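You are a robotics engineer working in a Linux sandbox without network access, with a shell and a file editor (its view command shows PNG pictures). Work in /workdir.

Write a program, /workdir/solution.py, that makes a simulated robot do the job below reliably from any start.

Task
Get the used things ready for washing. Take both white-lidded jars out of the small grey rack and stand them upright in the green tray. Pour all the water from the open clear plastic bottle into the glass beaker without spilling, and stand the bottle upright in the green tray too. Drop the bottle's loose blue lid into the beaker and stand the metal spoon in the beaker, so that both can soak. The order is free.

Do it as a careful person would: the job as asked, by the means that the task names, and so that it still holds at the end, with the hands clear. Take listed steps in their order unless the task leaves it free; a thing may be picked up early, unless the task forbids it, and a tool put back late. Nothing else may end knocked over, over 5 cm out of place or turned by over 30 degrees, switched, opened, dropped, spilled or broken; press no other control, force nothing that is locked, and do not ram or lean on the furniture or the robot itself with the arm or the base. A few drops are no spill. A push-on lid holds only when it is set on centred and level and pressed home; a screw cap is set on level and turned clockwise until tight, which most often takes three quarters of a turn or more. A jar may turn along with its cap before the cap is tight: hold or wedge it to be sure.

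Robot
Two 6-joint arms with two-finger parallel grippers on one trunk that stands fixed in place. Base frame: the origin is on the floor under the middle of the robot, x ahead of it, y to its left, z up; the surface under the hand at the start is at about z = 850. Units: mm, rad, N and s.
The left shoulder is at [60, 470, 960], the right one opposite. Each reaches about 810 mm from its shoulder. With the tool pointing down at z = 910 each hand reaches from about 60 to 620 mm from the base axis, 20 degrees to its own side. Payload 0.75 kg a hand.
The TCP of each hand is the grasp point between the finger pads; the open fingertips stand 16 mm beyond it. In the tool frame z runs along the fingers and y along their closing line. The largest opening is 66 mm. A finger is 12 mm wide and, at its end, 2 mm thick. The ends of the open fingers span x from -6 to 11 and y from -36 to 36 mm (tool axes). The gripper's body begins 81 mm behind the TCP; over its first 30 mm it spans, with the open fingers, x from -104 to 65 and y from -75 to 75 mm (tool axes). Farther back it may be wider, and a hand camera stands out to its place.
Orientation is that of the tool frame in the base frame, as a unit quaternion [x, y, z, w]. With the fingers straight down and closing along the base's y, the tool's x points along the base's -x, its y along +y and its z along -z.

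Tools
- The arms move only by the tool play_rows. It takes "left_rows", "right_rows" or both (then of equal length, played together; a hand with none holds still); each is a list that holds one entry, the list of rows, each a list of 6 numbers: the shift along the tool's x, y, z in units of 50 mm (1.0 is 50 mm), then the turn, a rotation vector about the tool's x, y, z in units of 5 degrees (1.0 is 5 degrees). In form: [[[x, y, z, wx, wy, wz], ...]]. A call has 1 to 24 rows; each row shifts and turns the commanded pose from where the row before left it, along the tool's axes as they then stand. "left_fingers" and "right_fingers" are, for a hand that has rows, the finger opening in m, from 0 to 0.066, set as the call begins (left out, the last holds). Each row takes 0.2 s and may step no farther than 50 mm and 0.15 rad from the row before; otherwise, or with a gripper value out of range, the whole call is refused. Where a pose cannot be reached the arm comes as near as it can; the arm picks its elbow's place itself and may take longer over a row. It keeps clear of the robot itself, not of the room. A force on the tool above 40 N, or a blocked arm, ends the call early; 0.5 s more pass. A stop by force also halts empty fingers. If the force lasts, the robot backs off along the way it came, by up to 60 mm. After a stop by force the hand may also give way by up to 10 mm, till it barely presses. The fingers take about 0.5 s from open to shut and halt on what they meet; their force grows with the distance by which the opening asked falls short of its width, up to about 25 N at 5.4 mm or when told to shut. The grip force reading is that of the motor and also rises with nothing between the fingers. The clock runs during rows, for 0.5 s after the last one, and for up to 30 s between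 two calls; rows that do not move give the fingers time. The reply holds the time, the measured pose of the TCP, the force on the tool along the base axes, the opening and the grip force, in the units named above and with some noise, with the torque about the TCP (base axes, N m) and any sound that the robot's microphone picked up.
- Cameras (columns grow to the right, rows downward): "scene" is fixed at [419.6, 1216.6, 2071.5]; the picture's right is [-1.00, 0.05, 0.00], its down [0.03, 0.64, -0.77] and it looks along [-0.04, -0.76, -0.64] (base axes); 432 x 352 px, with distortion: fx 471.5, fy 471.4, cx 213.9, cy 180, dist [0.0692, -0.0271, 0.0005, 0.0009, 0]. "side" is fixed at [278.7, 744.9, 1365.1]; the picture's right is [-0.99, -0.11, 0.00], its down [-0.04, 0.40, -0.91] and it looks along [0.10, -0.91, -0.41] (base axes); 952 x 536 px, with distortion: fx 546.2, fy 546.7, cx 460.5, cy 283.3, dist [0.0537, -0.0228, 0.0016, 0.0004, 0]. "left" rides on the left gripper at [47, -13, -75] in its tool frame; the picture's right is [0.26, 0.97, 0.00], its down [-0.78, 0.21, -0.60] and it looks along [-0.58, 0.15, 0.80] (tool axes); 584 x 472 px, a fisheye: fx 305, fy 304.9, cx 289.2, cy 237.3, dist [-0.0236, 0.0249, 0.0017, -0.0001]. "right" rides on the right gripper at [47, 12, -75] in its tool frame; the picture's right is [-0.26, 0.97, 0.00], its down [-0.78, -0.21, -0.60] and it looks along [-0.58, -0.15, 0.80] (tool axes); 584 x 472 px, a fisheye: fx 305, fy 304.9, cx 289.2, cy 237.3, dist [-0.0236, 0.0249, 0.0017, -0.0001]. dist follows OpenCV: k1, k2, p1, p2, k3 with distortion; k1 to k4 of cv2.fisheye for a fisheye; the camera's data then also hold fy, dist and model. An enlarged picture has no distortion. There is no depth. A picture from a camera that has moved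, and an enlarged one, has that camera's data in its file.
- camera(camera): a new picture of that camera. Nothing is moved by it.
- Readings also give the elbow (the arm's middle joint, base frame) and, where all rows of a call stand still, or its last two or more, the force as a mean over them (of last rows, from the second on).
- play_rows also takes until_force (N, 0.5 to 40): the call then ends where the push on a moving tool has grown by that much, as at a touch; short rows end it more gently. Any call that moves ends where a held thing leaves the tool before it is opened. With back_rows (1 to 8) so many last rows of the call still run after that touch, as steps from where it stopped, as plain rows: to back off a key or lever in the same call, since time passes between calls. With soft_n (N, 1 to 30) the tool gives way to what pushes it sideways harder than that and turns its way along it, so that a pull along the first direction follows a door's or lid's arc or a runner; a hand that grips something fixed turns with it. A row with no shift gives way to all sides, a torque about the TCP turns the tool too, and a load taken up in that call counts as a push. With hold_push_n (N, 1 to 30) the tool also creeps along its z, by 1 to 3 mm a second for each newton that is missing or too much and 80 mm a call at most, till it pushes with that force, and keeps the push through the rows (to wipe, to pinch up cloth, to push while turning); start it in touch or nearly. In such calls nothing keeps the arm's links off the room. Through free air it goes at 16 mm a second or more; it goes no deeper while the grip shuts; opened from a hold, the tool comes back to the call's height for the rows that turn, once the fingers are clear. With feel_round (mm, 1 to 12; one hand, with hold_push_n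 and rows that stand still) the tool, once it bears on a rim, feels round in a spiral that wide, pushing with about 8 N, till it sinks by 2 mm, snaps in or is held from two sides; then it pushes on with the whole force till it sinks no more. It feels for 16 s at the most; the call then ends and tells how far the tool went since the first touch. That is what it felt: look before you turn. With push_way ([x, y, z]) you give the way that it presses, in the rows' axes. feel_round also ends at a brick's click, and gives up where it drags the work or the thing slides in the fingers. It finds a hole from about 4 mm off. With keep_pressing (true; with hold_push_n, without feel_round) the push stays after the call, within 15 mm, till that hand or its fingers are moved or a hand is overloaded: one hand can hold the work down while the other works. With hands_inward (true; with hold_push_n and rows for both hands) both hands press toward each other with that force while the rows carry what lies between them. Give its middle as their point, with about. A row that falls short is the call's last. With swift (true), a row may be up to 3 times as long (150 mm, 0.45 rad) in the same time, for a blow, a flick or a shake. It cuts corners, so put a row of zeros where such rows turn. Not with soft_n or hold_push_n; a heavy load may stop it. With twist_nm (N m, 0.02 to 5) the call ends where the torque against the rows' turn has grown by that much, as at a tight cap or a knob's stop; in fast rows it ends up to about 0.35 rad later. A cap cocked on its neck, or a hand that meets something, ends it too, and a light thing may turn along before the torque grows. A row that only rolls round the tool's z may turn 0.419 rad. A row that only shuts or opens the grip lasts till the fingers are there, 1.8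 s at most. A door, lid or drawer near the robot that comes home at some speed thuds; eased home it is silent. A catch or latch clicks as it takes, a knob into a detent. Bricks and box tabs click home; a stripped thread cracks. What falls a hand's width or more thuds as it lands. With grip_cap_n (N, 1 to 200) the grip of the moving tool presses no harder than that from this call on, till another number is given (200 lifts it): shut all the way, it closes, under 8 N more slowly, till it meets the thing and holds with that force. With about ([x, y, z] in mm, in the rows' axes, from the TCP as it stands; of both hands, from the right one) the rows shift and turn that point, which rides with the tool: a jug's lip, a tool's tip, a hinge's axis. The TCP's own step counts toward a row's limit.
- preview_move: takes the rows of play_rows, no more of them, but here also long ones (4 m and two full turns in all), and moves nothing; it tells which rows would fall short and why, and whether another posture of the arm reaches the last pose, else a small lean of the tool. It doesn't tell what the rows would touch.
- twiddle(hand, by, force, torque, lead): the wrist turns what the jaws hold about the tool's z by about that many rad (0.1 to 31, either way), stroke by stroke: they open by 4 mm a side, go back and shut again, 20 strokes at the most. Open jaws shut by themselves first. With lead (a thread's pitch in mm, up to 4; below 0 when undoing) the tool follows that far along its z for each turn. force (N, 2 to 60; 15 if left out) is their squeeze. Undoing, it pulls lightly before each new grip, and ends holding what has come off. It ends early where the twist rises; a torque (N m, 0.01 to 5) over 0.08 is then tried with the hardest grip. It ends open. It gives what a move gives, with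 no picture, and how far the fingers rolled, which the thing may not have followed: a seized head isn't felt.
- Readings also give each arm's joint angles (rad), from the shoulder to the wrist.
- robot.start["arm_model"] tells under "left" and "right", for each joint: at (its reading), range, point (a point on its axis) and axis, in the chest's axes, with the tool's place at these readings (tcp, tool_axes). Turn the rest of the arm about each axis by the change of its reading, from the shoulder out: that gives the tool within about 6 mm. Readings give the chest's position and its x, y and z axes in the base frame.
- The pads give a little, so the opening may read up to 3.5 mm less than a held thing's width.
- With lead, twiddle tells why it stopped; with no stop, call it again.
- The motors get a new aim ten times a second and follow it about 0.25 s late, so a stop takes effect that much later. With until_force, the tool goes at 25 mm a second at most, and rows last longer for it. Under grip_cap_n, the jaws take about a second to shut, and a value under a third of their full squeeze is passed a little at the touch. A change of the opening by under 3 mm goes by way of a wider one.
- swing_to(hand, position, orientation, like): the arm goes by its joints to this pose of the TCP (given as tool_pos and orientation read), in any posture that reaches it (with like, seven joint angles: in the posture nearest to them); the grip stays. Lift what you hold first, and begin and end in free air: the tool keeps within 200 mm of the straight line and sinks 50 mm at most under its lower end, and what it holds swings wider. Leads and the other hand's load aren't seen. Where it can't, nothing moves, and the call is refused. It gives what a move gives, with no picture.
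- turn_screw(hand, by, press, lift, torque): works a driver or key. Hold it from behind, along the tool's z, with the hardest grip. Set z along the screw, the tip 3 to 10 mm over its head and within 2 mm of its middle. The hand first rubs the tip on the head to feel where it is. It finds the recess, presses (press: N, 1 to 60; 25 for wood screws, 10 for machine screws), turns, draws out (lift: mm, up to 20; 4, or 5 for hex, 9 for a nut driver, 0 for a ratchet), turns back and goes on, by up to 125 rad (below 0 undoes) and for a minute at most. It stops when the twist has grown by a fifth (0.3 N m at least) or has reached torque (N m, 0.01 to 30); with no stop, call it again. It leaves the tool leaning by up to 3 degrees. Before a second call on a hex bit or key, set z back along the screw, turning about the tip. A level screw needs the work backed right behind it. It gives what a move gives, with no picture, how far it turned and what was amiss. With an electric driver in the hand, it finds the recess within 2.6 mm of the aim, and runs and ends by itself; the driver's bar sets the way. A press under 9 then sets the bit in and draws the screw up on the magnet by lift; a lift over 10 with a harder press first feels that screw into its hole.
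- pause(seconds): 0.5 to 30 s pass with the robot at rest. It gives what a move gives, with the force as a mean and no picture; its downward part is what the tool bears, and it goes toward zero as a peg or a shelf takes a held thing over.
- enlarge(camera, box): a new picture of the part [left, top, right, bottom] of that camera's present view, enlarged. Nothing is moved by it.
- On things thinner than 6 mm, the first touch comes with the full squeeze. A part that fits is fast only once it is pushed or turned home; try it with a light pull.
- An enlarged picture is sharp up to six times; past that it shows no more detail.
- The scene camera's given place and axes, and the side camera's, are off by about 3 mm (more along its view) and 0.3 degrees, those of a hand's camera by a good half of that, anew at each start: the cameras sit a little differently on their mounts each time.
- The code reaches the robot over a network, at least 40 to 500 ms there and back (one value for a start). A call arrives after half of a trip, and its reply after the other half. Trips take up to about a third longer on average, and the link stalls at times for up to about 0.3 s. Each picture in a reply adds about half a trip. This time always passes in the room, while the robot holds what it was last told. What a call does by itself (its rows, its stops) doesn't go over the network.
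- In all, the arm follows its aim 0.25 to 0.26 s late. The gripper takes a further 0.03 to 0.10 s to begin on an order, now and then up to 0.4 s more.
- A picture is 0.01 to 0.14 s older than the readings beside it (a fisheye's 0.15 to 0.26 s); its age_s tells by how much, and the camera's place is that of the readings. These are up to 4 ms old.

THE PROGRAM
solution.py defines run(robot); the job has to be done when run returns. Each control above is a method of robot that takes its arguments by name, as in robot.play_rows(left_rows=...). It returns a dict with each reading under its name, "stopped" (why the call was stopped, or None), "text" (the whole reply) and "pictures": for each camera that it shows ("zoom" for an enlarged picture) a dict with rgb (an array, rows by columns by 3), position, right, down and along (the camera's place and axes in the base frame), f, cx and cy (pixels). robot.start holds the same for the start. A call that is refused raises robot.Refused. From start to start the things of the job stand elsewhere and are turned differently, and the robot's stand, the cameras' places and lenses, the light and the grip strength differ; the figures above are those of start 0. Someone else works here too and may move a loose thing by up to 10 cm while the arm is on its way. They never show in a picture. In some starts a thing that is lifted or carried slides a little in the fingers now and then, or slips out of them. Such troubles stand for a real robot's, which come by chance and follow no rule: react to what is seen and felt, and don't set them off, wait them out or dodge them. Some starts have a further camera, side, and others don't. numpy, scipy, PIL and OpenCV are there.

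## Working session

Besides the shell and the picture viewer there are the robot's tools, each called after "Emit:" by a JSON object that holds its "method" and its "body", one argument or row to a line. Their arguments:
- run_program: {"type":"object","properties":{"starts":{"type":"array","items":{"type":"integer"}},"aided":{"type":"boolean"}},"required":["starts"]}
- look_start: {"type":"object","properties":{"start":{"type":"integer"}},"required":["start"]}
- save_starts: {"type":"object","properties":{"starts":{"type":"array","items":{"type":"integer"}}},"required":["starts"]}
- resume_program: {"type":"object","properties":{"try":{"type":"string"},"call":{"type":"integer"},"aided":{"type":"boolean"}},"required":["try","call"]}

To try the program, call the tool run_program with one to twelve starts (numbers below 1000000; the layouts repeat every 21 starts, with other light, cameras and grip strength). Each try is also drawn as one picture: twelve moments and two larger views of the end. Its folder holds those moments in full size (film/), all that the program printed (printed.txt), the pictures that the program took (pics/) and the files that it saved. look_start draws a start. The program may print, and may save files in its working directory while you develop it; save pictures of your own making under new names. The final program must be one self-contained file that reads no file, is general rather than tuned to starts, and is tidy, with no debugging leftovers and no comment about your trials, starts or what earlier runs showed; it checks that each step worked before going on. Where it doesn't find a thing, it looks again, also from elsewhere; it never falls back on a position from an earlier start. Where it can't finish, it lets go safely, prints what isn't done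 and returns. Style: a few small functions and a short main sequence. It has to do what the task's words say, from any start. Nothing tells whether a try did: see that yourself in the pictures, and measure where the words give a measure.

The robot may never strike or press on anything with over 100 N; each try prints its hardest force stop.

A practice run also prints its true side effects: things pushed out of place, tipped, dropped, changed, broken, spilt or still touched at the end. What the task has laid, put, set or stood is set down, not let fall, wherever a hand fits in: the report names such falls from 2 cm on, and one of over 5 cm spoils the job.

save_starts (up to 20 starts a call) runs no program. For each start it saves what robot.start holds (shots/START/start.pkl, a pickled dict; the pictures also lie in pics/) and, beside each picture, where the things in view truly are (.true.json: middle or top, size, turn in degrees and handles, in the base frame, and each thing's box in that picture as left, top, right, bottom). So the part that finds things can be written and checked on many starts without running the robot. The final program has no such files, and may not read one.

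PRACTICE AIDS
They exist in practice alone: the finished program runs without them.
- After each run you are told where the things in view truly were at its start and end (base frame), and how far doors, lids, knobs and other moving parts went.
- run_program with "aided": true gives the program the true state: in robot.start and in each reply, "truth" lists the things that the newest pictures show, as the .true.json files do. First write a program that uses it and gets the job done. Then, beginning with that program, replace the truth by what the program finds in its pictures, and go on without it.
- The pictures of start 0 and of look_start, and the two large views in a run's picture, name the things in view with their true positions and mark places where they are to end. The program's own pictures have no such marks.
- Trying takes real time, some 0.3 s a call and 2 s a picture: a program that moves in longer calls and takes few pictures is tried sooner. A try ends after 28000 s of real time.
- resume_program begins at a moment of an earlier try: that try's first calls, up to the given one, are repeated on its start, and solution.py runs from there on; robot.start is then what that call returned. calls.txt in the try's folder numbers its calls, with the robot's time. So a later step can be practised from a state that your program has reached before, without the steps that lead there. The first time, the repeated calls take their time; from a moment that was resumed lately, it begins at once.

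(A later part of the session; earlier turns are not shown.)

```bash
cd /workdir/dev && ls -la && wc -l p*.py && cat build.sh && cat stress.sh
```

```text
total 809944
drwxr-xr-x 6 agent agent      4096 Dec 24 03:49 .
drwxr-xr-x 7 agent agent      4096 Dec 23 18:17 ..
-rw-r--r-- 1 agent agent      1947 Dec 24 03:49 a.txt
-rw-r--r-- 1 agent agent       987 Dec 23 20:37 after.py
-rw-r--r-- 1 agent agent   2260223 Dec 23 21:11 ard.pkl
-rw-r--r-- 1 agent agent      3572 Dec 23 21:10 ard.py
-rw-r--r-- 1 agent agent       951 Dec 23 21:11 ard2.py
-rw-r--r-- 1 agent agent      1133 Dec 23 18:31 arm0.py
-rw-r--r-- 1 agent agent      1996 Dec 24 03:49 b.txt
-rw-r--r-- 1 agent agent      2545 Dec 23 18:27 b0.txt
-rw-r--r-- 1 agent agent      2725 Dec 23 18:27 b5.txt
-rw-r--r-- 1 agent agent      5891 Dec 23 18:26 ba.py
-rw-r--r-- 1 agent agent  23631743 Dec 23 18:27 ba0.pkl
-rw-r--r-- 1 agent agent   3105110 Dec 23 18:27 ba0.png
-rw-r--r-- 1 agent agent  19162618 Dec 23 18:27 ba5.pkl
-rw-r--r-- 1 agent agent   3365270 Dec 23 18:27 ba5.png
-rwxr-xr-x 1 agent agent       324 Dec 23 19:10 build.sh
-rw-r--r-- 1 agent agent      2720 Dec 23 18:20 calib_body.py
-rw-r--r-- 1 agent agent       586 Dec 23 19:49 calls.py
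-rw-r--r-- 1 agent agent 590497763 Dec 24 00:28 cases.pkl
-rw-r--r-- 1 agent agent      1044 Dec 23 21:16 cmd.py
-rw-r--r-- 1 agent agent      2155 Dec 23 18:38 collect.py
-rw-r--r-- 1 agent agent      5775 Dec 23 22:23 debug.py
-rw-r--r-- 1 agent agent       243 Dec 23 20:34 ed.py
-rw-r--r-- 1 agent agent      1144 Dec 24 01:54 ends.py
-rw-r--r-- 1 agent agent   2598570 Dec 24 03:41 ends0.png
-rw-r--r-- 1 agent agent   2594702 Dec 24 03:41 ends1.png
-rw-r--r-- 1 agent agent      2220 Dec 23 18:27 errfit.py
-rw-r--r-- 1 agent agent     43674 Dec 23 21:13 ev.pkl
-rw-r--r-- 1 agent agent     58683 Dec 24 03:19 final016.py
-rw-r--r-- 1 agent agent      3937 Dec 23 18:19 geo.py
-rw-r--r-- 1 agent agent      1091 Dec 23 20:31 held.py
-rw-r--r-- 1 agent agent        71 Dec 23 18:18 kin.py
-rw-r--r-- 1 agent agent      1036 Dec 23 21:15 look1.py
-rw-r--r-- 1 agent agent      1350 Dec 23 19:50 looks.py
-rw-r--r-- 1 agent agent      1719 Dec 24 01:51 mem.py
-rw-r--r-- 1 agent agent       467 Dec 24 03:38 mkprobe.py
-rw-r--r-- 1 agent agent       912 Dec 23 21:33 moves.py
-rw-r--r-- 1 agent agent   3840426 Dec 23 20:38 o1.png
drwxr-xr-x 2 agent agent      4096 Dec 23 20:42 old
drwxr-xr-x 2 agent agent      4096 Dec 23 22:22 old12
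drwxr-xr-x 2 agent agent      4096 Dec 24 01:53 old15
drwxr-xr-x 2 agent agent      4096 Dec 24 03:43 old16
-rw-r--r-- 1 agent agent   2130818 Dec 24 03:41 out.png
-rw-r--r-- 1 agent agent      2270 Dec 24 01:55 p1_geo.py
-rw-r--r-- 1 agent agent      6305 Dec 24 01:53 p2_view.py
-rw-r--r-- 1 agent agent      7460 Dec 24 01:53 p3_things.py
-rw-r--r-- 1 agent agent     11037 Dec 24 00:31 p4_arm.py
-rw-r--r-- 1 agent agent      8886 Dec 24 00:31 p5_map.py
-rw-r--r-- 1 agent agent      7041 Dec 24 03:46 p6_moves.py
-rw-r--r-- 1 agent agent     17694 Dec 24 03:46 p7_job.py
-rw-r--r-- 1 agent agent       186 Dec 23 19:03 pl.sh
-rw-r--r-- 1 agent agent      1009 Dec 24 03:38 probe_tail.py
-rw-r--r-- 1 agent agent       927 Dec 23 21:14 r15.py
-rw-r--r-- 1 agent agent      3203 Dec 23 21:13 replay.py
-rw-r--r-- 1 agent agent       665 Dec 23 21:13 replay0.py
-rw-r--r-- 1 agent agent        14 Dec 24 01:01 s1.out
-rw-r--r-- 1 agent agent     18537 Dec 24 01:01 s1.txt
-rw-r--r-- 1 agent agent        14 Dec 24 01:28 s2.out
-rw-r--r-- 1 agent agent     15195 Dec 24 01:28 s2.txt
-rw-r--r-- 1 agent agent      1463 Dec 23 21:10 sfit.py
-rw-r--r-- 1 agent agent      1663 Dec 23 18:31 shape_body.py
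-rw-r--r-- 1 agent agent      1669 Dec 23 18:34 shapes.py
-rw-r--r-- 1 agent agent       767 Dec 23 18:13 sheet.py
-rw-r--r-- 1 agent agent       685 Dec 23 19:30 shots.py
-rw-r--r-- 1 agent agent    867957 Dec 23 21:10 sight.pkl
-rw-r--r-- 1 agent agent      2153 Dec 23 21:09 sight.py
-rw-r--r-- 1 agent agent   6736217 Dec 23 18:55 spoons.pkl
-rw-r--r-- 1 agent agent       853 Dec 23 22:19 st.py
-rw-r--r-- 1 agent agent      6328 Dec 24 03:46 stress.py
-rw-r--r-- 1 agent agent       288 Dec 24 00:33 stress.sh
-rw-r--r-- 1 agent agent      3943 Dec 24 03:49 stress.txt
-rw-r--r-- 1 agent agent 168027790 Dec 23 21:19 surv.pkl
-rw-r--r-- 1 agent agent      1946 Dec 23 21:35 surv.py
-rw-r--r-- 1 agent agent      1040 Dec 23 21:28 sv2.py
-rw-r--r-- 1 agent agent       551 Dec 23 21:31 sv3.py
-rw-r--r-- 1 agent agent       895 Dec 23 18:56 t1.py
-rw-r--r-- 1 agent agent      1270 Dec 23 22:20 t10.py
-rw-r--r-- 1 agent agent      1933 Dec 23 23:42 t11.py
-rw-r--r-- 1 agent agent      1899 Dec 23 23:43 t12.py
-rw-r--r-- 1 agent agent       949 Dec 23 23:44 t13.py
-rw-r--r-- 1 agent agent      2172 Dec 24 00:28 t14.py
-rw-r--r-- 1 agent agent       975 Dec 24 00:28 t15.py
-rw-r--r-- 1 agent agent       497 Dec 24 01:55 t16.py
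-rw-r--r-- 1 agent agent       470 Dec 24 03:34 t17.py
-rw-r--r-- 1 agent agent       928 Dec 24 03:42 t18.py
-rw-r--r-- 1 agent agent      1025 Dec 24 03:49 t19.py
-rw-r--r-- 1 agent agent      1230 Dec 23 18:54 t2.py
-rw-r--r-- 1 agent agent       808 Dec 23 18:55 t3.py
-rw-r--r-- 1 agent agent      2092 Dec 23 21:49 t4.py
-rw-r--r-- 1 agent agent       407 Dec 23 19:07 t5.py
-rw-r--r-- 1 agent agent      2028 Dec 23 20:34 t6.py
-rw-r--r-- 1 agent agent      1373 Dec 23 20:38 t7.py
-rw-r--r-- 1 agent agent      1188 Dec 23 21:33 t8.py
-rw-r--r-- 1 agent agent      1429 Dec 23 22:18 t9.py
-rwxr-xr-x 1 agent agent       222 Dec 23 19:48 tr.sh
-rw-r--r-- 1 agent agent       411 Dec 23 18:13 truth.py
-rw-r--r-- 1 agent agent      1542 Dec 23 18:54 tv.py
   82 p1_geo.py
  119 p2_view.py
  133 p3_things.py
  215 p4_arm.py
  152 p5_map.py
  155 p6_moves.py
  429 p7_job.py
   19 probe_tail.py
 1304 total
#!/bin/sh
# build.sh debug [shots] | final
cd /workdir/dev
if [ "$1" = final ]; then cat p[0-9]_*.py | grep -v '^ *trace(' > ../solution.py
else cat p[0-9]_*.py debug.py > ../solution.py; echo "SHOTS = ${2:-0}" >> ../solution.py; fi
python3 -c "compile(open('/workdir/solution.py').read(),'s','exec')"; wc -l ../solution.py
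m=$(( ($1+$2)/2 )); (OMP_NUM_THREADS=1 python3 stress.py $1 $m $3 > a.txt & OMP_NUM_THREADS=1 python3 stress.py $m $2 $3 > b.txt; wait); cat a.txt b.txt > stress.txt; echo "ok $(grep -c ' ok ' stress.txt) fail $(grep -c FAIL stress.txt)"; grep -e FAIL -e Trouble stress.txt | cut -c1-330
```

```bash
cd /workdir/dev && cat p6_moves.py
```

```text
# ------------------------------------------------------------------------------------- moves

OPEN = 66.0
HEADINGS = np.arange(0, 360, 12) * DEG


class Move:
    """A series of poses of a hand, the posture in which its arm takes them, and what that costs."""

    def __init__(self, arm, poses=None, flip=1, cost=np.inf):
        self.arm, self.poses, self.flip, self.cost = arm, poses, flip, cost

    def path(self):
        path = np.nan if self.poses is None else self.arm.solve(self.poses, self.flip)
        if np.isnan(path).any():
            raise Failed(f"the {self.arm.name} arm does not get there")
        return path


def crowding(gaps):
    """What it costs to come this near to the obstacles."""
    return np.where(gaps.min(-1) > 2, (np.maximum(25 - gaps, 0) ** 2).sum(-1) / 80, np.inf)


def choose(world, arm, moves, opening, ignore=(), cost=0.0):
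    """The best of the moves (n x k poses of the hand) by posture, clearance and the given cost."""
    paths = np.array([arm.solve(moves, 1), arm.solve(moves, -1)])
    strains = (arm.strain(paths) + 0.15 * np.nan_to_num(length(paths[:, :, 0] - arm.joints))
               + 0.5 * (paths[:, :, 0, 4] * arm.joints[4] < 0))
    best, flips, costs = Move(arm), strains.argmin(0), strains.min(0) + cost
    for batch in np.array_split(np.argsort(costs), len(costs) // 12 + 1):
        batch = batch[costs[batch] < best.cost - 0.5]
        if not len(batch):
            break
        total = costs[batch] + crowding(world.gaps(*arm.body(paths[flips[batch], batch], opening), *ignore).min(1))
        if total.min() < best.cost:
            index = batch[np.argmin(total)]
            best = Move(arm, moves[index], 1 - 2 * flips[index], total.min())
    return best


def holds(arm, thing):
    width = 2 * thing.kind.size[1]
    return arm.squeeze > 5 and (1 < arm.width < 14 if thing.kind is SPOON else width - 9 < arm.width < width + 4)


def verify(arm, stopped):
    if arm.held and not holds(arm, arm.held):
        raise Failed(f"the {arm.held.name} slipped out of the fingers")
    if stopped:
        raise Failed(f"the {arm.name} arm was stopped ({stopped})")


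def go(arm, path, speed=1.0, opening=None):
    """Go through the joint angles. Rows cannot take the wrist through its straight posture, a swing can."""
    straight = np.flatnonzero(np.abs(path[:-1, 4]) < 0.18)
    if len(straight):
        verify(arm, arm.follow(path[:max(straight[0], 1)], speed, opening))
        path = path[straight[-1] + 1:]
        verify(arm, arm.swing(path[0]))
    verify(arm, arm.follow(path, speed, opening))


ACROSS, ALOFT = (np.interp(np.arange(46), (0, 4, 41, 45), shares) for shares in ((0, 0, 1, 1), (0, 1, 1, 0)))


def joint_ways(arm, goal):
    """Ways on which all joints turn evenly, with the arm raised and drawn in more or less."""
    detours = np.array([rise * np.array([0, -1, draw, 0, 0, 0])
                        for rise, draw in grid((0, 0.12, 0.25, 0.4, 0.6), (0, 0.7, 1.4))])
    return np.clip(arm.joints + np.outer(ACROSS, goal - arm.joints) + ALOFT[:, None] * detours[:, None], *arm.limits)


def straight_ways(arm, goal):
    """Ways on which the hand goes straight and turns evenly, raised more or less; what is upright stays so."""
    start, end = arm.pose(), arm.pose(goal)
    poses = (shift(origin(start) + np.outer(ACROSS, origin(end - start)))
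             @ turn(rotation_vector(end @ inverse(start)), ACROSS) @ shift(-origin(start)) @ start)
    ways = arm.solve(shift(np.outer((0, 20, 45, 75, 110), ALOFT)[..., None] * Z) @ poses, np.sign(goal[4]))
    return ways[(arm.strain(ways) < 6) & (length(ways[:, 0] - arm.joints) < 0.01)]


def travel(world, arm, goal):
    """Go to the joint angles by the shortest way that keeps clear of everything, and what is held upright."""
    ways = joint_ways(arm, goal)
    if arm.held:
        ways = np.vstack([ways, straight_ways(arm, goal)])
    tools, gaps = arm.pose(ways), world.gaps(*arm.body(ways, arm.width))
    lean = arm.lean(tools).max(1)
    costs = length(np.diff(origin(tools), axis=1)).sum(1) / 200 + np.where(lean < 50 * DEG, 15 * lean ** 2, np.inf)
    if arm.held:
        gaps = np.minimum(gaps, world.gaps(placed(tools, arm.cargo()), 0))
    nearest = np.minimum(gaps[:, 0], gaps[:, -1])
    costs += crowding(gaps.min(1) + np.maximum(5 - nearest, 0))
    if costs.min() == np.inf:
        raise Failed(f"the {arm.name} arm has no clear way")
    go(arm, ways[np.argmin(costs)], 0.8 if arm.held else 1.0)


def park(world, arm):
    """Move the hand out to its own side, where it hides nothing."""
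    side = np.sign(arm.shoulder[1])
    pose = shift(arm.shoulder + [15, side * 340, 190]) @ attitude(side * np.pi / 2, (50 if arm.held else 90) * DEG)
    if length(origin(arm.pose() - pose)) > 40:
        travel(world, arm, arm.solve(pose, 1))
        arm.swing(arm.aim)


def take_over(world, arm):
    for other in world.arms:
        if other is not arm:
            park(world, other)


def look_at(world, arm, point, pitch, things=()):
    """Look at the point from about this pitch, with the things in sight; returns the things seen."""
    tilts, asides = np.arange(25, 111, 12) * DEG, np.linspace(-0.6, 0.6, 5)
    heading, tilt, aside, back = grid(HEADINGS, tilts, asides, (130, 190, 260)).T
    poses = shift(point) @ attitude(heading, tilt) @ shift(-back[:, None] * (Z - 0.25 * X + np.outer(aside, Y)))
    view = arm.view()
    hidden = sum(1 - view.shown(thing.kind, inverse(poses) @ thing.pose) for thing in things)
    cost = ((tilt - pitch) / 0.2) ** 2 + np.abs(back - 190) / 100 + np.abs(aside) + 8 * hidden
    move = choose(world, arm, poses[:, None], arm.width, cost=np.where(arm.lean(poses) < 32 * DEG, cost, np.inf))
    if move.cost == np.inf:
        return []
    take_over(world, arm)
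    travel(world, arm, move.path()[0])
    return world.look(arm)


def prepare(world, arm):
    """Calibrate the arm by looking at the things nearest to it, steeply and slantwise."""
    things = sorted(world.standing(), key=lambda thing: length(origin(thing.pose) - arm.shoulder))
    for group, pitch in ((things[:4], 85), (things[1:6], 55), (things[:3], 65), (things[2:], 75)):
        if group and not arm.calibrated():
            look_at(world, arm, np.mean([origin(thing.pose) for thing in group], 0), pitch * DEG, group)


def approaches(poses, grip):
    """For each pose of a thing: the hand faces its middle, comes along its fingers to the grip, and lifts it."""
    hands = (poses @ grip)[:, None]
    facing = poses[:, None] @ shift(-grip[0, 3] * X) @ grip @ shift(-90 * Z)
    return np.concatenate([facing, hands @ shift(np.outer([-60, -30, 0], Z)), shift(np.outer([20, 45], Z)) @ hands], 1)


def deliveries(poses, grip):
    """For each pose of a thing: the hand lowers it there in two steps, and draws back along its fingers."""
    return approaches(poses, grip)[:, ::-1]


def spun(poses):
    """Each pose of a round thing at every heading."""
    return (shift(origin(poses)).reshape(-1, 1, 4, 4) @ turn(Z, HEADINGS)).reshape(-1, 4, 4)
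```

```bash
cd /workdir/dev && cat p7_job.py
```

```text
# ------------------------------------------------------------------------------ pick and place

def gripped_at(point, pitches, tips=False, rolls=(0,)):
    """Poses of a hand that has the point between its pads, or its fingertips down at it."""
    return [shift(np.add(point, 7 * np.cos(pitch) * tips * Z)) @ attitude(0, pitch, roll) @ shift(-16 * tips * Z)
            for pitch, roll in grid(pitches, rolls) * DEG]


GRIPS = {JAR: gripped_at((0, 0, 46), (28, 40, 52, 66, 80)),
         BOTTLE: gripped_at((0, 0, 42), (25, 32, 40)) + gripped_at((0, 0, 52), [20]),
         LID: gripped_at((0, 0, 0), (90, 75, 60), tips=True),
         SPOON: [grip for x, pitch in ((-15, 45), (-16, 56), (-20, 67), (-26, 78), (-30, 90))
                 for grip in gripped_at((x, 0, -2), [pitch], tips=True, rolls=(0, 180))]}
GRIPS[EMPTY_BOTTLE] = GRIPS[BOTTLE]
HAND_OVER = 12.0        # what it costs to pass a thing on by way of the bench
HOPELESS = 60.0         # what it costs if there is no way at all


def nearest_arm(world, point):
    return min(world.arms, key=lambda arm: length(arm.shoulder - point))


def locate(world, thing):
    """Find the thing if its place is not known: with the scene camera, then with the hands."""
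    if world.holder(thing):
        return
    if thing.pose is None:
        take_over(world, None)
        world.survey()
    for point in grid((370, 560), (190, 10, -170, -350), [BENCH]):
        if thing.pose is None:
            arm = nearest_arm(world, point)
            prepare(world, arm)
            look_at(world, arm, point, 70 * DEG)
            world.seek(thing, world.view, point, 130, 4)
    if thing.pose is None:
        raise Failed(f"the {thing.name} is not to be seen")


def confirm(world, arm, thing, pitch=62 * DEG):
    """See with this hand where the thing is now, or else find it afresh."""
    locate(world, thing)
    if thing not in look_at(world, arm, origin(thing.pose) + thing.kind.middle, pitch, [thing]):
        thing.doubt()
        locate(world, thing)


def ways_to_take(world, thing):
    """Each arm's best approach for each grip, with that grip. The spoon turns as askew fingers shut."""
    if world.holder(thing):
        return [(Move(world.holder(thing), cost=0), world.holder(thing).grip)]
    poses, cost = spun(thing.pose), 0
    if thing.kind is SPOON:
        skews = np.array([0, -12, 12]) * DEG
        poses, cost = thing.pose @ shift(-22 * X) @ turn(Z, skews) @ shift(22 * X), 12 * np.abs(skews)
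    ways = [(choose(world, arm, approaches(poses, grip), OPEN, [thing], np.inf if arm.held else cost), grip)
            for arm in world.arms for grip in GRIPS[thing.kind]]
    return sorted(ways, key=lambda way: way[0].cost)


def plan_pick(world, thing, later):
    """The approach and the grip that cost least, together with what is to be done with the thing later."""
    least, best = np.inf, None
    for move, grip in ways_to_take(world, thing):
        cost = move.cost + later(move.arm, grip) if move.cost < least else np.inf
        if cost < least:
            least, best = cost, (move, grip)
    if not best:
        if thing.pose is not None:
            thing.doubt()
        raise Failed(f"there is no way to take the {thing.name}")
    trace('plan', thing, least, *best)
    return best


def between_fingers(arm, thing):
    """Whether the thing is still in place. Only for the spoon does the grip's width not tell."""
    return thing.kind is not SPOON or (search(arm.picture(), SPOON_CLOSE_UP, thing.pose, 6, swivel=8 * DEG)[1]
                                       > SPOON_CLOSE_UP.enough)


def grasp(thing, move, grip):
    """Make the approach, shut the fingers on the thing and lift it."""
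    arm, path = move.arm, move.path()
    go(arm, path[:4], 0.5, 36 if thing.kind is SPOON else min(2 * thing.kind.size[1] + 24, OPEN))
    trace('reach', thing, arm, path[3])
    if thing.kind in (LID, SPOON):
        arm.relax()
    else:
        arm.settle(path[3])
    if between_fingers(arm, thing):
        arm.open(0)
    trace('grasp', thing, arm, path[3])
    thing.pose = None
    if not holds(arm, thing):
        arm.open(OPEN)
        go(arm, path[2::-1], 0.5)
        raise Failed(f"the fingers missed the {thing.name}")
    arm.held, arm.grip = thing, grip
    go(arm, path[4:], 0.4)


def take(world, thing, move, grip):
    """Take the thing up, if it is seen in its place from close by."""
    planned = thing.pose
    take_over(world, move.arm)
    travel(world, move.arm, move.path()[0])
    if thing not in world.look(move.arm):
        confirm(world, move.arm, thing, 80 * DEG)
    if thing.moved(planned) < 12:
        move.poses = thing.pose @ inverse(planned) @ move.poses
        travel(world, move.arm, move.path()[0])
        grasp(thing, move, grip)


def pick(world, thing, target, later):
    """Take the thing with the arm that suits it best, after a look at where it is to go; returns that arm."""
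    ready = []
    for _ in range(7):
        locate(world, thing)
        move, grip = plan_pick(world, thing, later)
        if move.arm in ready:
            take(world, thing, move, grip)
        else:
            prepare(world, move.arm)
            confirm(world, move.arm, target)
            ready.append(move.arm)
        if world.holder(thing):
            return move.arm
    raise Failed(f"the {thing.name} is not where it is seen from afar")


def carry(world, arm, target, plan):
    """Bring what the hand holds to the start of the planned move; plan again if the target has moved."""
    for tries in range(4):
        move, planned = plan(arm, arm.grip), target.pose
        travel(world, arm, move.path()[0])
        world.look(arm)
        if not tries and world.glance(target) > 10:
            confirm(world, arm, target)
        elif target.moved(planned) < 7:
            return move
    raise Failed(f"the {target.name} does not stay in place")


def release(move):
    """Lower what the hand holds by the move, let go of it and draw back."""
    arm, path = move.arm, move.path()
    go(arm, path[:3], 0.33)
    kind = arm.held.kind
    if kind in (LID, SPOON):
        arm.settle(path[2])
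    else:
        arm.relax()
    trace({'lid': 'drop', 'spoon': 'dip'}.get(arm.held.name, 'stand'), arm.held, arm, path[2])
    arm.held = None
    arm.open(min(arm.width + (11 if kind is LID else 18), OPEN))
    go(arm, path[3:], 0.45)
    arm.open(OPEN)


def plan_stand(world, arm, grip, thing, spots, cost=0.0):
    """The best way to stand the thing on one of the spots, pressing it down a little."""
    cost = cost + crowding(world.gaps(spots[:, None] + thing.kind.hull, 8, thing, world.tray)[:, 1:])
    free = cost < np.inf
    if not free.any():
        return Move(arm)
    moves = deliveries(spun(shift(spots[free] - 4 * Z)), grip)
    return choose(world, arm, moves, 2 * thing.kind.size[1] + 14, [thing], np.repeat(cost[free], len(HEADINGS)))


def plan_bench(world, arm):
    """The best way to stand what the arm holds on the open bench, in good reach of the other arm."""
    spots = grid(np.arange(330, 540, 35), np.arange(-280, 290, 35), [BENCH])
    if world.tray.pose is not None:
        spots = spots[world.tray.margin(spots) < -60]
    cost = np.abs(length(spots - arm.shoulder * [1, -1, 1]) - 520) / 40
    return plan_stand(world, arm, arm.grip, arm.held, spots, cost)


def stand(world, move):
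    """Set what the hand holds down by the move, and see that it stands."""
    arm, thing = move.arm, move.arm.held
    release(move)
    world.put(thing, shift(4 * Z) @ move.poses[2] @ inverse(arm.grip), 4)
    if thing not in world.look(arm):
        confirm(world, arm, thing, 80 * DEG)


def put_aside(world, arm):
    """Set down on the bench what the hand still holds."""
    if arm.held:
        move = plan_bench(world, arm)
        travel(world, arm, move.path()[0])
        stand(world, move)


# -------------------------------------------------------------------------------------- tray

def tray_spots(world, thing, count):
    long, wide = TRAY.size[:2] - TRAY.wall - thing.kind.size[0] - 14
    return placed(world.tray.pose, grid(np.linspace(-long, long, 2 * count - 1), np.linspace(-wide, wide, count), [4]))


def allot(world, first):
    """The spot, in the tray's frame, where the first thing leaves the best room for those that follow."""
    things = [first] + [jar for jar in world.standing(first) if jar.kind is JAR and not jar.done]
    ways = {thing: ways_to_take(world, thing) for thing in things}

    @lru_cache(None)
    def cost(*places):
        """What it costs to bring the last thing to its spot, with the earlier ones on theirs."""
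        *earlier, (thing, spot) = places
        trial, least = copy(world), HOPELESS
        trial.things = world.things + [Thing(other.name, other.kind, shift(at), slack=4) for other, at in earlier]
        for take, grip in ways[thing]:
            fetch = min(take.cost, HAND_OVER)
            if fetch < least:
                least = min(least, fetch + plan_stand(trial, take.arm, grip, thing, np.array([spot])).cost)
        return least

    least, best = np.inf, None
    choices = product(*[[(thing, tuple(spot)) for spot in tray_spots(world, thing, 3)] for thing in things])
    for places in sorted(choices, key=lambda places: sum(map(cost, places))):
        costs = list(map(cost, places))
        for count in range(1, len(places)):
            if sum(costs) < least - 1:
                costs[count] = cost(*places[:count + 1])
        if sum(costs) < least - 1:
            least, best = sum(costs), places[0][1]
    trace('allot', least, cost.cache_info().currsize)
    return origin(inverse(world.tray.pose) @ shift(best))


def plan_tray(world, arm, grip, thing, spot):
    """The best way to stand the thing in the tray, near its allotted spot."""
    spots = tray_spots(world, thing, 5)
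    return plan_stand(world, arm, grip, thing, spots, length(spots - placed(world.tray.pose, spot[None])) / 4)


def in_tray(world, thing):
    locate(world, world.tray)
    locate(world, thing)
    thing.done = not world.holder(thing) and world.tray.margin(origin(thing.pose)) > thing.kind.size[0]
    return thing.done


def stand_in_tray(world, thing):
    """Stand the thing in the tray; the other arm takes it over from the bench if that one reaches better."""
    def plan(arm, grip):
        move = plan_tray(world, arm, grip, thing, spot)
        trace('tray', move.cost, spot)
        return move if move.cost < patience else plan_bench(world, arm)

    for patience in (HAND_OVER, 3 * HAND_OVER, 100):
        if in_tray(world, thing):
            return
        spot = allot(world, thing)
        arm = pick(world, thing, world.tray,
                   lambda arm, grip: min(plan_tray(world, arm, grip, thing, spot).cost, patience))
        stand(world, carry(world, arm, world.tray, plan))
    if not in_tray(world, thing):
        raise Failed(f"no arm gets the {thing.name} to the tray")


def check_in_tray(world, thing):
    """See that the thing still stands in the tray, and stand it there again if not."""
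    take_over(world, None)
    if thing.done and not world.glance(thing) < 10:
        thing.done = False
        confirm(world, nearest_arm(world, origin(thing.pose)), thing, 80 * DEG)
        stand_in_tray(world, thing)


# ------------------------------------------------------------------------------------ beaker

LIP = np.array([16.3, 0, 94])
TILTS = np.linspace(0, 135, 19)
# Where the lip is at each tilt, from the middle of the beaker's mouth: the bottle starts low, beside the beaker.
LIP_PATH = (np.outer(np.interp(TILTS, (0, 30, 45, 60), (-85, -55, -32, -10)), X)
            + np.outer(np.interp(TILTS, (0, 45, 60, 75, 90, 110), (44, 56, 50, 35, 26, 21)), Z))


def check_beaker(world, arm, what, test):
    """Look into the beaker till the test, given the views and the beaker's pose, finds what should be in it."""
    views = []
    for pitch in (80, 60, 95, 68):
        confirm(world, arm, world.beaker, pitch * DEG)
        views.append(world.view)
        if test(views, world.beaker.pose):
            return
    raise Failed(f"the {what} is not seen in the beaker")


def water_risen(views, beaker):
    surface = fit(views[-1:], WATER, lambda values: beaker @ shift(values + 42 * Z), (1, 1, 26), 2.0)[0]
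    trace('  water', surface[2, 3] - BENCH)
    return surface[2, 3] > BENCH + 40


def lid_afloat(views, beaker):
    score = fit(views[-1:], LID, lambda values: beaker @ shift(values + 26 * Z), (14, 14, 24), 3.0)[1]
    trace('  lid', score)
    return score > 0.25


def handle_on_rim(views, beaker):
    """It takes two views to tell a handle that leans on the rim from one that lies behind the beaker."""
    def leaning(values):
        rim = beaker @ turn(Z, values[:, 0] / 30) @ shift(np.outer(28 + values[:, 1], X) + 94 * Z)
        return rim @ turn((values[:, 2:] / 50 + [0, 0.5]) @ [X, Y])

    trace('  handle', len(views) > 1 and fit(views[-2:], HANDLE, leaning, (95, 6, 14, 14), 4.0)[1])
    return len(views) > 1 and fit(views[-2:], HANDLE, leaning, (95, 6, 14, 14), 4.0)[1] > HANDLE.enough


def plan_pour(world, arm, grip):
    """The best way to tip the bottle over the beaker, from a place to which it is not carried far."""
    way, spin = grid(HEADINGS, np.array([-90, -75, -60, -45, 45, 60, 75, 90]) * DEG).T[..., None]
    lips = shift(LIP_PATH + BEAKER.size[2] * Z) @ turn(Y, TILTS * DEG) @ shift(-LIP)
    moves = world.beaker.pose @ turn(Z, way) @ lips @ turn(Z, spin) @ grip
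    here = arm.pose() if arm.held else world.bottle.pose
    return choose(world, arm, moves, 51, [world.bottle], length(origin(moves[:, 0] - here)) / 50)


def pour(world, bottle):
    """Empty the bottle into the beaker, in one go so that no water runs down its side."""
    for thing in (world.tray, world.beaker, bottle):
        locate(world, thing)
    spot = allot(world, bottle)
    arm = pick(world, bottle, world.beaker, lambda arm, grip: plan_pour(world, arm, grip).cost
               + min(plan_tray(world, arm, grip, bottle, spot).cost, HAND_OVER))
    path = carry(world, arm, world.beaker, partial(plan_pour, world)).path()
    go(arm, path[TILTS < 65], 0.7)
    trace('pour', bottle, arm, path[8])
    go(arm, path[TILTS > 65], 0.6)
    world.robot.pause(seconds=3)
    trace('pour', bottle, arm, path[18])
    go(arm, path[::-1], 0.8)
    bottle.kind = EMPTY_BOTTLE
    check_beaker(world, arm, "poured water", water_risen)


def plan_drop(world, arm, grip):
    """The best way to hold the lid just over the beaker's mouth."""
    moves = deliveries(spun(shift((BEAKER.size[2] + 10) * Z) @ world.beaker.pose), grip)
    return choose(world, arm, moves, 54, [world.lid])


def plan_dip(world, arm, grip):
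    """The best way to lower the spoon, bowl first, to the bottom of the beaker, and to draw back from it."""
    heading, lean = grid(HEADINGS, np.array([-10, 0, 10]) * DEG).T
    spoons = world.beaker.pose @ shift(63 * Z) @ turn(Z, heading) @ turn(Y, np.pi / 2 + lean) @ shift([-25, 0, -7])
    down = spoons[:, None] @ shift(np.outer([-110, -55, 0], X)) @ grip
    moves = np.concatenate([down, down[:, -1:] @ shift(np.outer([-35, -70], Z))], 1)
    return choose(world, arm, moves, 24, [world.spoon], 3 * np.abs(lean))


def put_in_beaker(world, thing, plan):
    locate(world, world.beaker)
    arm = pick(world, thing, world.beaker, lambda arm, grip: plan(world, arm, grip).cost)
    release(carry(world, arm, world.beaker, partial(plan, world)))
    return arm


def drop_in_beaker(world, lid):
    check_beaker(world, put_in_beaker(world, lid, plan_drop), "lid", lid_afloat)
    lid.done = True


def stand_in_beaker(world, spoon):
    locate(world, spoon)
    world.beaker.kind = BEAKER
    arm = put_in_beaker(world, spoon, plan_dip)
    world.beaker.kind = BEAKER_WITH_SPOON
    check_beaker(world, arm, "spoon", handle_on_rim)
    spoon.done = True


# --------------------------------------------------------------------------------------- job

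def recover(world):
    """After a mishap: forget what has left the fingers, and lift the hands off the bench."""
    for arm in world.arms:
        if not (arm.held and holds(arm, arm.held)):
            arm.held = None
            arm.open(OPEN)
        if arm.pose()[2, 3] < BENCH + 130:
            arm.follow(arm.joints[None] - [0, 0.17, 0, 0, 0, 0], 0.5)


def succeeds(world, step, thing):
    """Do a step, and try again after a mishap."""
    for _ in range(6):
        try:
            step(world, thing)
            return True
        except (Failed, world.robot.Refused) as error:
            print(f"Trouble: {error}")
            trace('trouble')
            with suppress(world.robot.Refused):
                recover(world)
    return False


def attempt(world, task, step, thing):
    if not succeeds(world, step, thing):
        print(f"Not done: {task}")
        for arm in world.arms:
            succeeds(world, put_aside, arm)


def run(robot):
    world = Map(robot)
    trace('world', world)
    for arm in world.arms:
        arm.swing(arm.aim)
    for thing in world.things:
        attempt(world, f"find the {thing.name}", locate, thing)
    attempt(world, "pour the water into the beaker", pour, world.bottle)
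    for thing in (world.bottle, *world.jars):
        attempt(world, f"stand the {thing.name} in the tray", stand_in_tray, thing)
    attempt(world, "drop the lid into the beaker", drop_in_beaker, world.lid)
    attempt(world, "stand the spoon in the beaker", stand_in_beaker, world.spoon)
    for thing in (world.bottle, *world.jars):
        attempt(world, f"keep the {thing.name} in the tray", check_in_tray, thing)
    attempt(world, "move the hands clear", take_over, None)
```

```bash
cd /workdir/dev && cat p1_geo.py p2_view.py p3_things.py
```

```text
"""Get the used things ready for washing.

The things are found by matching their outlines in the pictures. Each arm is calibrated against
them with its hand camera, and every grasp, pour and set-down is chosen from many candidates by
reach and clearance. Units: mm and rad, in the base frame; poses are 4 x 4 matrices.
"""
from contextlib import suppress
from copy import copy
from functools import lru_cache, partial
from itertools import product

import cv2
import numpy as np
from scipy.optimize import least_squares
from scipy.spatial.transform import Rotation

X, Y, Z = np.eye(3)
DEG = np.pi / 180
BENCH = 850.0
WORK_AREA = np.array([[235.0, -520.0], [690.0, 380.0]])


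class Failed(Exception):
    """A step did not work."""


# ---------------------------------------------------------------------------------- geometry

def shift(offset):
    offset = np.asarray(offset, float)
    pose = np.broadcast_to(np.eye(4), offset.shape[:-1] + (4, 4)).copy()
    pose[..., :3, 3] = offset
    return pose


def turn(axis, angle=1.0):
    vector = np.asarray(angle, float)[..., None] * axis
    pose = shift(np.zeros_like(vector))
    matrices = Rotation.from_rotvec(np.nan_to_num(vector).reshape(-1, 3)).as_matrix()
    pose[..., :3, :3] = matrices.reshape(vector.shape + (3,))
    return pose


def inverse(pose):
    return np.linalg.inv(pose)


def origin(pose):
    return pose[..., :3, 3]


def rotation_vector(pose):
    return Rotation.from_matrix(pose[..., :3, :3]).as_rotvec()


def placed(pose, points):
    """The points (n x 3) of a body that has this pose."""
    return points @ np.swapaxes(pose[..., :3, :3], -1, -2) + origin(pose)[..., None, :]


def length(vectors):
    return np.linalg.norm(vectors, axis=-1)


def bearing(vectors):
    return np.arctan2(vectors[..., 1], vectors[..., 0])


def wrap(angle):
    return (angle + np.pi) % (2 * np.pi) - np.pi


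def grid(*ranges):
    """All combinations of the values, one in a row."""
    return np.stack(np.meshgrid(*ranges, indexing="ij"), -1).reshape(-1, len(ranges)).astype(float)


def attitude(heading, pitch, roll=0.0):
    """The hand points along the heading and down by the pitch; at roll 0 its camera is below."""
    return turn(Z, heading) @ turn(Y, np.pi / 2 + pitch) @ turn(Z, roll)


# ---------------------------------------------------------------------------------- pictures

def camera_frame(camera):
    frame = shift(camera["position"])
    frame[:3, :3] = np.array([camera["right"], camera["down"], camera["along"]]).T
    return frame


def to_pixels(camera, points):
    """Where points, given in the camera's own frame, lie in its picture."""
    flat, depth = points[..., :2], points[..., 2]
    radius = np.hypot(flat[..., 0], flat[..., 1]) + 1e-6
    fisheye = camera.get("model") == "fisheye"
    spread = np.arctan2(radius, depth) if fisheye else radius / np.maximum(depth, 1e-3)
    if "dist" in camera:
        k = camera["dist"]
        spread = spread * np.polyval([*(k[3::-1] if fisheye else k[1::-1]), 1], spread * spread)
    return flat * (camera["f"] * spread / radius)[..., None] + [camera["cx"], camera["cy"]]


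def sample(image, pixels):
    """The image's values at the pixels (m x n x 2), zero outside."""
    return cv2.remap(image, np.clip(pixels, -9, 9999).astype(np.float32), None, cv2.INTER_LINEAR)


def layers(rgb):
    """Colour, thin edges (cosine and sine of twice their direction) and a layer of ones."""
    smooth = np.log(cv2.GaussianBlur(rgb.astype(np.float32), (0, 0), 1.0) + 40)
    slope = cv2.Sobel(smooth, -1, 1, 0) + 1j * cv2.Sobel(smooth, -1, 0, 1)
    doubled = (slope ** 2).sum(2)
    energy = np.abs(doubled) + 1e-9
    across = np.sqrt(doubled / energy)
    across, here = np.dstack([across.real, across.imag]), np.dstack(np.indices(energy.shape)[::-1])
    crest = (energy >= sample(energy, here + across)) & (energy > sample(energy, here - across))
    grain = np.percentile(energy[(smooth.mean(2) >= np.median(smooth.mean(2))) & (rgb.min(2) < 250)], 40)
    edges = crest * doubled / (energy + max(12 * grain, 0.004))
    return np.dstack([rgb, edges.real, edges.imag, np.ones(energy.shape)]).astype(np.float32)


class View:
    """A picture, the pose of its camera, and the edges in it."""

    def __init__(self, camera, stack):
        self.camera, self.frame = camera, camera_frame(camera)
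        self.colour, self.edges, self.clear = (np.ascontiguousarray(part) for part in np.dsplit(stack, [3, 5]))

    def pixels(self, points):
        return to_pixels(self.camera, placed(inverse(self.frame), points))

    def away(self, pose):
        return length(origin(pose - self.frame))

    def aside(self, poses, pose):
        """How far the poses are from the line of sight to the pose."""
        return length(np.cross(origin(poses - pose), origin(pose - self.frame))) / self.away(pose)

    def hide(self, points):
        """Leave out the part of the picture that a body with these corners covers."""
        cv2.fillConvexPoly(self.clear, cv2.convexHull(self.pixels(points).clip(-2000, 2000).astype(np.int32)), 0)

    def facing(self, kind, poses):
        """The poses, but round things turn their x to the camera."""
        if kind.headings:
            return poses
        return poses @ turn(Z, bearing((origin(self.frame - poses)[..., None, :] @ poses[..., :3, :3])[..., 0, :]))

    def shown(self, kind, poses):
        """Which share of a thing is in the clear part of the picture, at each pose."""
        return sample(self.clear, self.pixels(placed(poses, kind.hull)).reshape(-1, len(kind.hull), 2)).mean(1)

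    def align(self, things, step, count):
        """Turn the camera so that the things fit best, all together."""
        spins = turn(grid(*[np.arange(-count, count + 1) * step] * 3))
        back = self.frame @ inverse(self.frame @ spins)
        scores = sum(self.match(thing.kind, back @ self.facing(thing.kind, thing.pose),
                                0.7 * step * self.away(thing.pose)) for thing in things)
        self.frame = self.frame @ spins[np.argmax(scores)]

    def match(self, kind, poses, blur):
        """How well the outline of such a thing fits the edges at each pose, from 0 to 1."""
        sigma = max(blur * self.camera["f"] / self.away(poses).mean(), 0.9)
        edges = cv2.GaussianBlur(self.edges, (0, 0), sigma) * (2.5 * sigma)
        poses = inverse(self.frame) @ poses
        pixels, ahead = (to_pixels(self.camera, placed(poses, points)) for points in kind.outline)
        along, clear = (ahead - pixels) @ [1, 1j], sample(self.clear, pixels)
        agreement = -(sample(edges, pixels) @ [1, 1j] * along.conj() / (along + 1e-9)).real
        scores = (np.clip(agreement, -0.5, 1) * clear).mean(1) / np.maximum(clear.mean(1), 0.75)
        if kind.tint:
            pixels = to_pixels(self.camera, placed(poses, kind.skin))
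            clear = sample(self.clear, pixels)
            tinted = (kind.tint(*np.moveaxis(sample(self.colour, pixels), -1, 0)) * clear).sum(1)
            scores *= np.clip(tinted / (0.6 * clear.sum(1) + 0.5), 0, 1)
        return scores


def scene_view(robot, points, detail):
    """The part of the scene camera's view that holds the points, put together from enlargements."""
    camera = robot.start["pictures"]["scene"]
    size = np.array(camera["rgb"].shape[1::-1])
    zoom = np.clip(length(points.mean(0) - camera["position"]) / camera["f"] / detail, 1, 6)
    pixels = to_pixels(camera, placed(inverse(camera_frame(camera)), points))
    tile = np.round(size / zoom)
    low = np.clip(pixels.min(0) - 4, 0, size - tile)
    high = np.clip(pixels.max(0) + 4 - tile, low, size - tile)
    counts = np.ceil((high - low) / (0.92 * tile)).astype(int) + 1
    corners = grid(*[np.linspace(*span) for span in zip(low, high, counts)]).round()
    parts = [robot.enlarge(camera="scene", box=[int(v) for v in (*corner, *(corner + tile))])["pictures"]["zoom"]
             for corner in corners]
    scales = np.array([parts[0]["f"] / part["f"] for part in parts])
    centres = np.array([[part["cx"], part["cy"]] for part in parts]) * scales[:, None]
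    places = centres.max(0) - centres
    width, height = (places.max(0) + size).astype(int)
    stack = np.zeros((height, width, 6), np.float32)
    for part, scale, (left, top) in zip(parts, scales, places):
        moved = cv2.warpAffine(layers(part["rgb"]), np.array([[scale, 0, left], [0, scale, top]]), (width, height))
        stack = np.where(moved[..., 5:] > 0.99, moved, stack)
    return View(dict(parts[0], cx=centres[:, 0].max(), cy=centres[:, 1].max()), stack)


# ------------------------------------------------------------------------------------ things

def strokes(*lines):
    """Points every few millimetres on the lines, and points just ahead of them."""
    lines = [np.array(line, float) for line in lines]
    points = np.vstack([(line[1:] + line[:-1]) / 2 for line in lines])
    steps = np.vstack([np.diff(line, axis=0) for line in lines])
    return points, points + 0.3 * steps / length(steps)[:, None]


def ring(radius, height, count, span=360, centre=(0, 0), squash=1.0):
    """A level arc; x points to the camera, so that a half ring is the near one."""
    angles = np.linspace(-span / 2, span / 2, count + 1) * DEG
    radius /= np.cos(span * DEG / count / 2)
    return np.c_[centre[0] + radius * np.cos(angles), centre[1] + squash * radius * np.sin(angles),
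                 np.full(count + 1, height)]


def sides(start, end, count):
    """A line and its mirror image."""
    line = np.linspace(start, end, count + 1)
    return line, line * [1, -1, 1]


def border(long, wide, height, count, corner):
    """The straight parts of a rounded rectangle."""
    return (*sides((corner - long, wide, height), (long - corner, wide, height), count * 3 // 2),
            *(np.linspace((x, corner - wide, height), (x, wide - corner, height), count + 1) for x in (-long, long)))


class Kind:
    """What a thing looks like and how much room it takes. Its origin is the middle of its foot."""

    def __init__(self, size, lines, headings=0, wall=None, skin=None, tint=None, enough=0.4):
        self.size = np.array(size, float)      # half length, half width, height
        self.outline = strokes(*lines)
        self.headings = headings               # through how many degrees it looks different
        self.wall = wall                       # how thick its wall is, if things go into it
        self.skin, self.tint = skin, tint      # points on it, and a test of their colour
        self.enough = enough                   # the match at which it counts as seen
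        self.middle = self.outline[0].mean(0) * Z
        angles = np.arange(8) * np.pi / 4
        rim = np.c_[np.cos(angles), np.sin(angles), np.zeros(8)]
        self.hull = np.vstack([rim, rim + Z / 2, rim + Z]) * self.size


def plain(r, g, b):
    """Points of the usual brightness count for open bench, the others against it."""
    return np.where(np.abs(g / (np.median(g, -1, keepdims=True) + 1) - 1) < 0.2, 1, -0.8)


FLANKS = [ring(16.3, 94, 8), *sides((0, 25.3, 4), (0, 25.3, 68), 12), *sides((-3, 24, 73), (-3, 17, 84), 3)]
BOTTLE = Kind((25.5, 25.5, 94), [*FLANKS, ring(25, 1.5, 12, 170), ring(24, 38, 16)], enough=0.3)
EMPTY_BOTTLE = Kind(BOTTLE.size, [*FLANKS, ring(24.7, 1.5, 20)], enough=0.3)
GLASS = [ring(34.7, 94, 36), ring(33.5, 1, 6, 150), *sides((0, 33.7, 4), (0, 33.7, 88), 9)]
BEAKER, BEAKER_WITH_SPOON = Kind((36, 36, 95), GLASS, wall=3), Kind((50, 50, 150), GLASS)
JAR = Kind((18.3, 18.3, 52), [ring(17.7, 51.5, 24), ring(18, 43, 8, 160), *sides((0, 16.7, 18), (0, 17.2, 50), 4)],
           skin=ring(10, 52, 5), tint=lambda r, g, b: (r > 0.8 * g) & (r > 0.8 * b) & (g > 110))
LID = Kind((19, 19, 11), [ring(18.6, 10.6, 20), ring(19, 0.5, 10, 170)],
           skin=ring(11, 11, 5), tint=lambda r, g, b: (b > 1.3 * r) & (b > 1.15 * g))
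STEEL = [ring(23, 8, 26, 320, (47.6, 0), 0.6), *sides((-66, 4.2, 2), (-45, 4, 3.5), 3),
         *sides((-45, 4, 3.5), (20, 1.5, 14), 8)]
SPOON = Kind((70, 15, 14), STEEL, 360, skin=ring(88, 0, 24, 360, (8, 0), 0.38), tint=plain)
SPOON_CLOSE_UP = Kind(SPOON.size, STEEL, 360, enough=0.33)
TRAY = Kind((105, 70, 25), [*border(104, 69, 24.5, 8, 14), *border(101, 66, 2, 4, 14)], 180, wall=7,
            skin=grid((-80, -40, 0, 40, 80), (-45, 0, 45), [20]), tint=lambda r, g, b: (g > 1.2 * r) & (g > b))
RACK = Kind((66, 43, 13), [*border(66.3, 43, 12.6, 4, 6),
                           *(ring(18, 12.6, 6, 360, centre) for centre in grid((-40, 0, 40), (-19, 19)))], 180,
            skin=grid((-58, -20, 20, 58), (-38, 0, 38), [13]), tint=lambda r, g, b: r + g + b < 500, enough=0.35)
WATER = Kind((33, 33, 0), [ring(32.5, 0, 24)])
HANDLE = Kind((3, 3, 35), sides((0, 1.7, -30), (0, 3, 35), 10), enough=0.43)


class Thing:
    """A thing of the job. Its pose is None while it is not known, and while it is held."""

    def __init__(self, name, kind, pose=None, slack=0.0):
        self.name, self.kind, self.pose = name, kind, pose
        self.slack = slack                 # by how much it may be off that pose
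        self.mark, self.done = None, False
        self.doubts = np.zeros((0, 3))     # places where it seemed to be, but was not found

    def doubt(self):
        self.doubts, self.pose = np.vstack([self.doubts, origin(self.pose)]), None

    def moved(self, earlier):
        """How far any part of it is from where it would be in the earlier pose."""
        return length(placed(self.pose, self.kind.hull) - placed(earlier, self.kind.hull)).max()

    def margin(self, points):
        """How far the points lie inside its outline, seen from above."""
        corner = 6 if self.kind.headings else self.kind.size[0]
        flat = np.abs((points - origin(self.pose)) @ self.pose[:3, :2]) - self.kind.size[:2] + corner
        return corner - length(np.maximum(flat, 0)) - np.minimum(flat.max(-1), 0)

    def distance(self, points):
        """How far the points are from it; negative inside."""
        inside = self.margin(points) + self.slack
        side = np.maximum(-inside, inside - self.kind.wall) if self.kind.wall else -inside
        above = points[..., 2] - self.pose[2, 3] - self.kind.size[2]
        return np.hypot(np.maximum(side, 0), np.maximum(above, 0)) + np.minimum(np.maximum(side, above), 0)


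def fit(views, kind, poses_at, spans, step, weigh=None):
    """The best pose and its match in all views, coarse to fine. poses_at makes poses of values within the spans (mm)."""
    def rate(values):
        poses = poses_at(values)
        scores = np.min([view.match(kind, view.facing(kind, poses), max(0.6 * step, 0.5)) for view in views], 0)
        return scores, scores * (weigh(poses) if weigh else 1)

    values = grid(*[np.linspace(-span, span, int(np.ceil(span / step)) * 2 + 1) for span in spans])
    around = grid(*[(-1, 0, 1) if span else [0] for span in spans])
    for keep in (150, 30, 8, 3, 1):
        scores, merits = np.hstack([rate(batch) for batch in np.array_split(values, len(values) // 3000 + 1)])
        order = np.argsort(-merits)[:keep]
        best, step = values[order], step / 2
        values = np.unique((best[:, None] + step * around).reshape(-1, len(spans)).round(4), axis=0)
    return poses_at(best)[0], scores[order[0]]


def search(view, kind, guess, reach, depth=0.0, swivel=np.pi, weigh=None):
    """The pose within reach of the guess where such a thing fits best, and its match.

    It is looked for at the guess's height or, with a depth, that far along the line of sight too.
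    """
    sight = origin(guess - view.frame) + kind.middle
    axes = attitude(bearing(sight), -np.arcsin(sight[2] / length(sight)))[:3, :3].T * [[1], [1], [3]] if depth else np.eye(3)
    lever = kind.size[0] / 1.6
    return fit([view], kind, lambda v: shift(v[:, :3] @ axes) @ guess @ turn(Z, v[:, 3] / lever),
               [*np.broadcast_to(reach, 2), depth / 3, min(swivel, kind.headings * DEG / 2) * lever],
               np.clip(np.max(reach) / 6, 2.0, 5.0 if kind.headings else 3.0), weigh)
```

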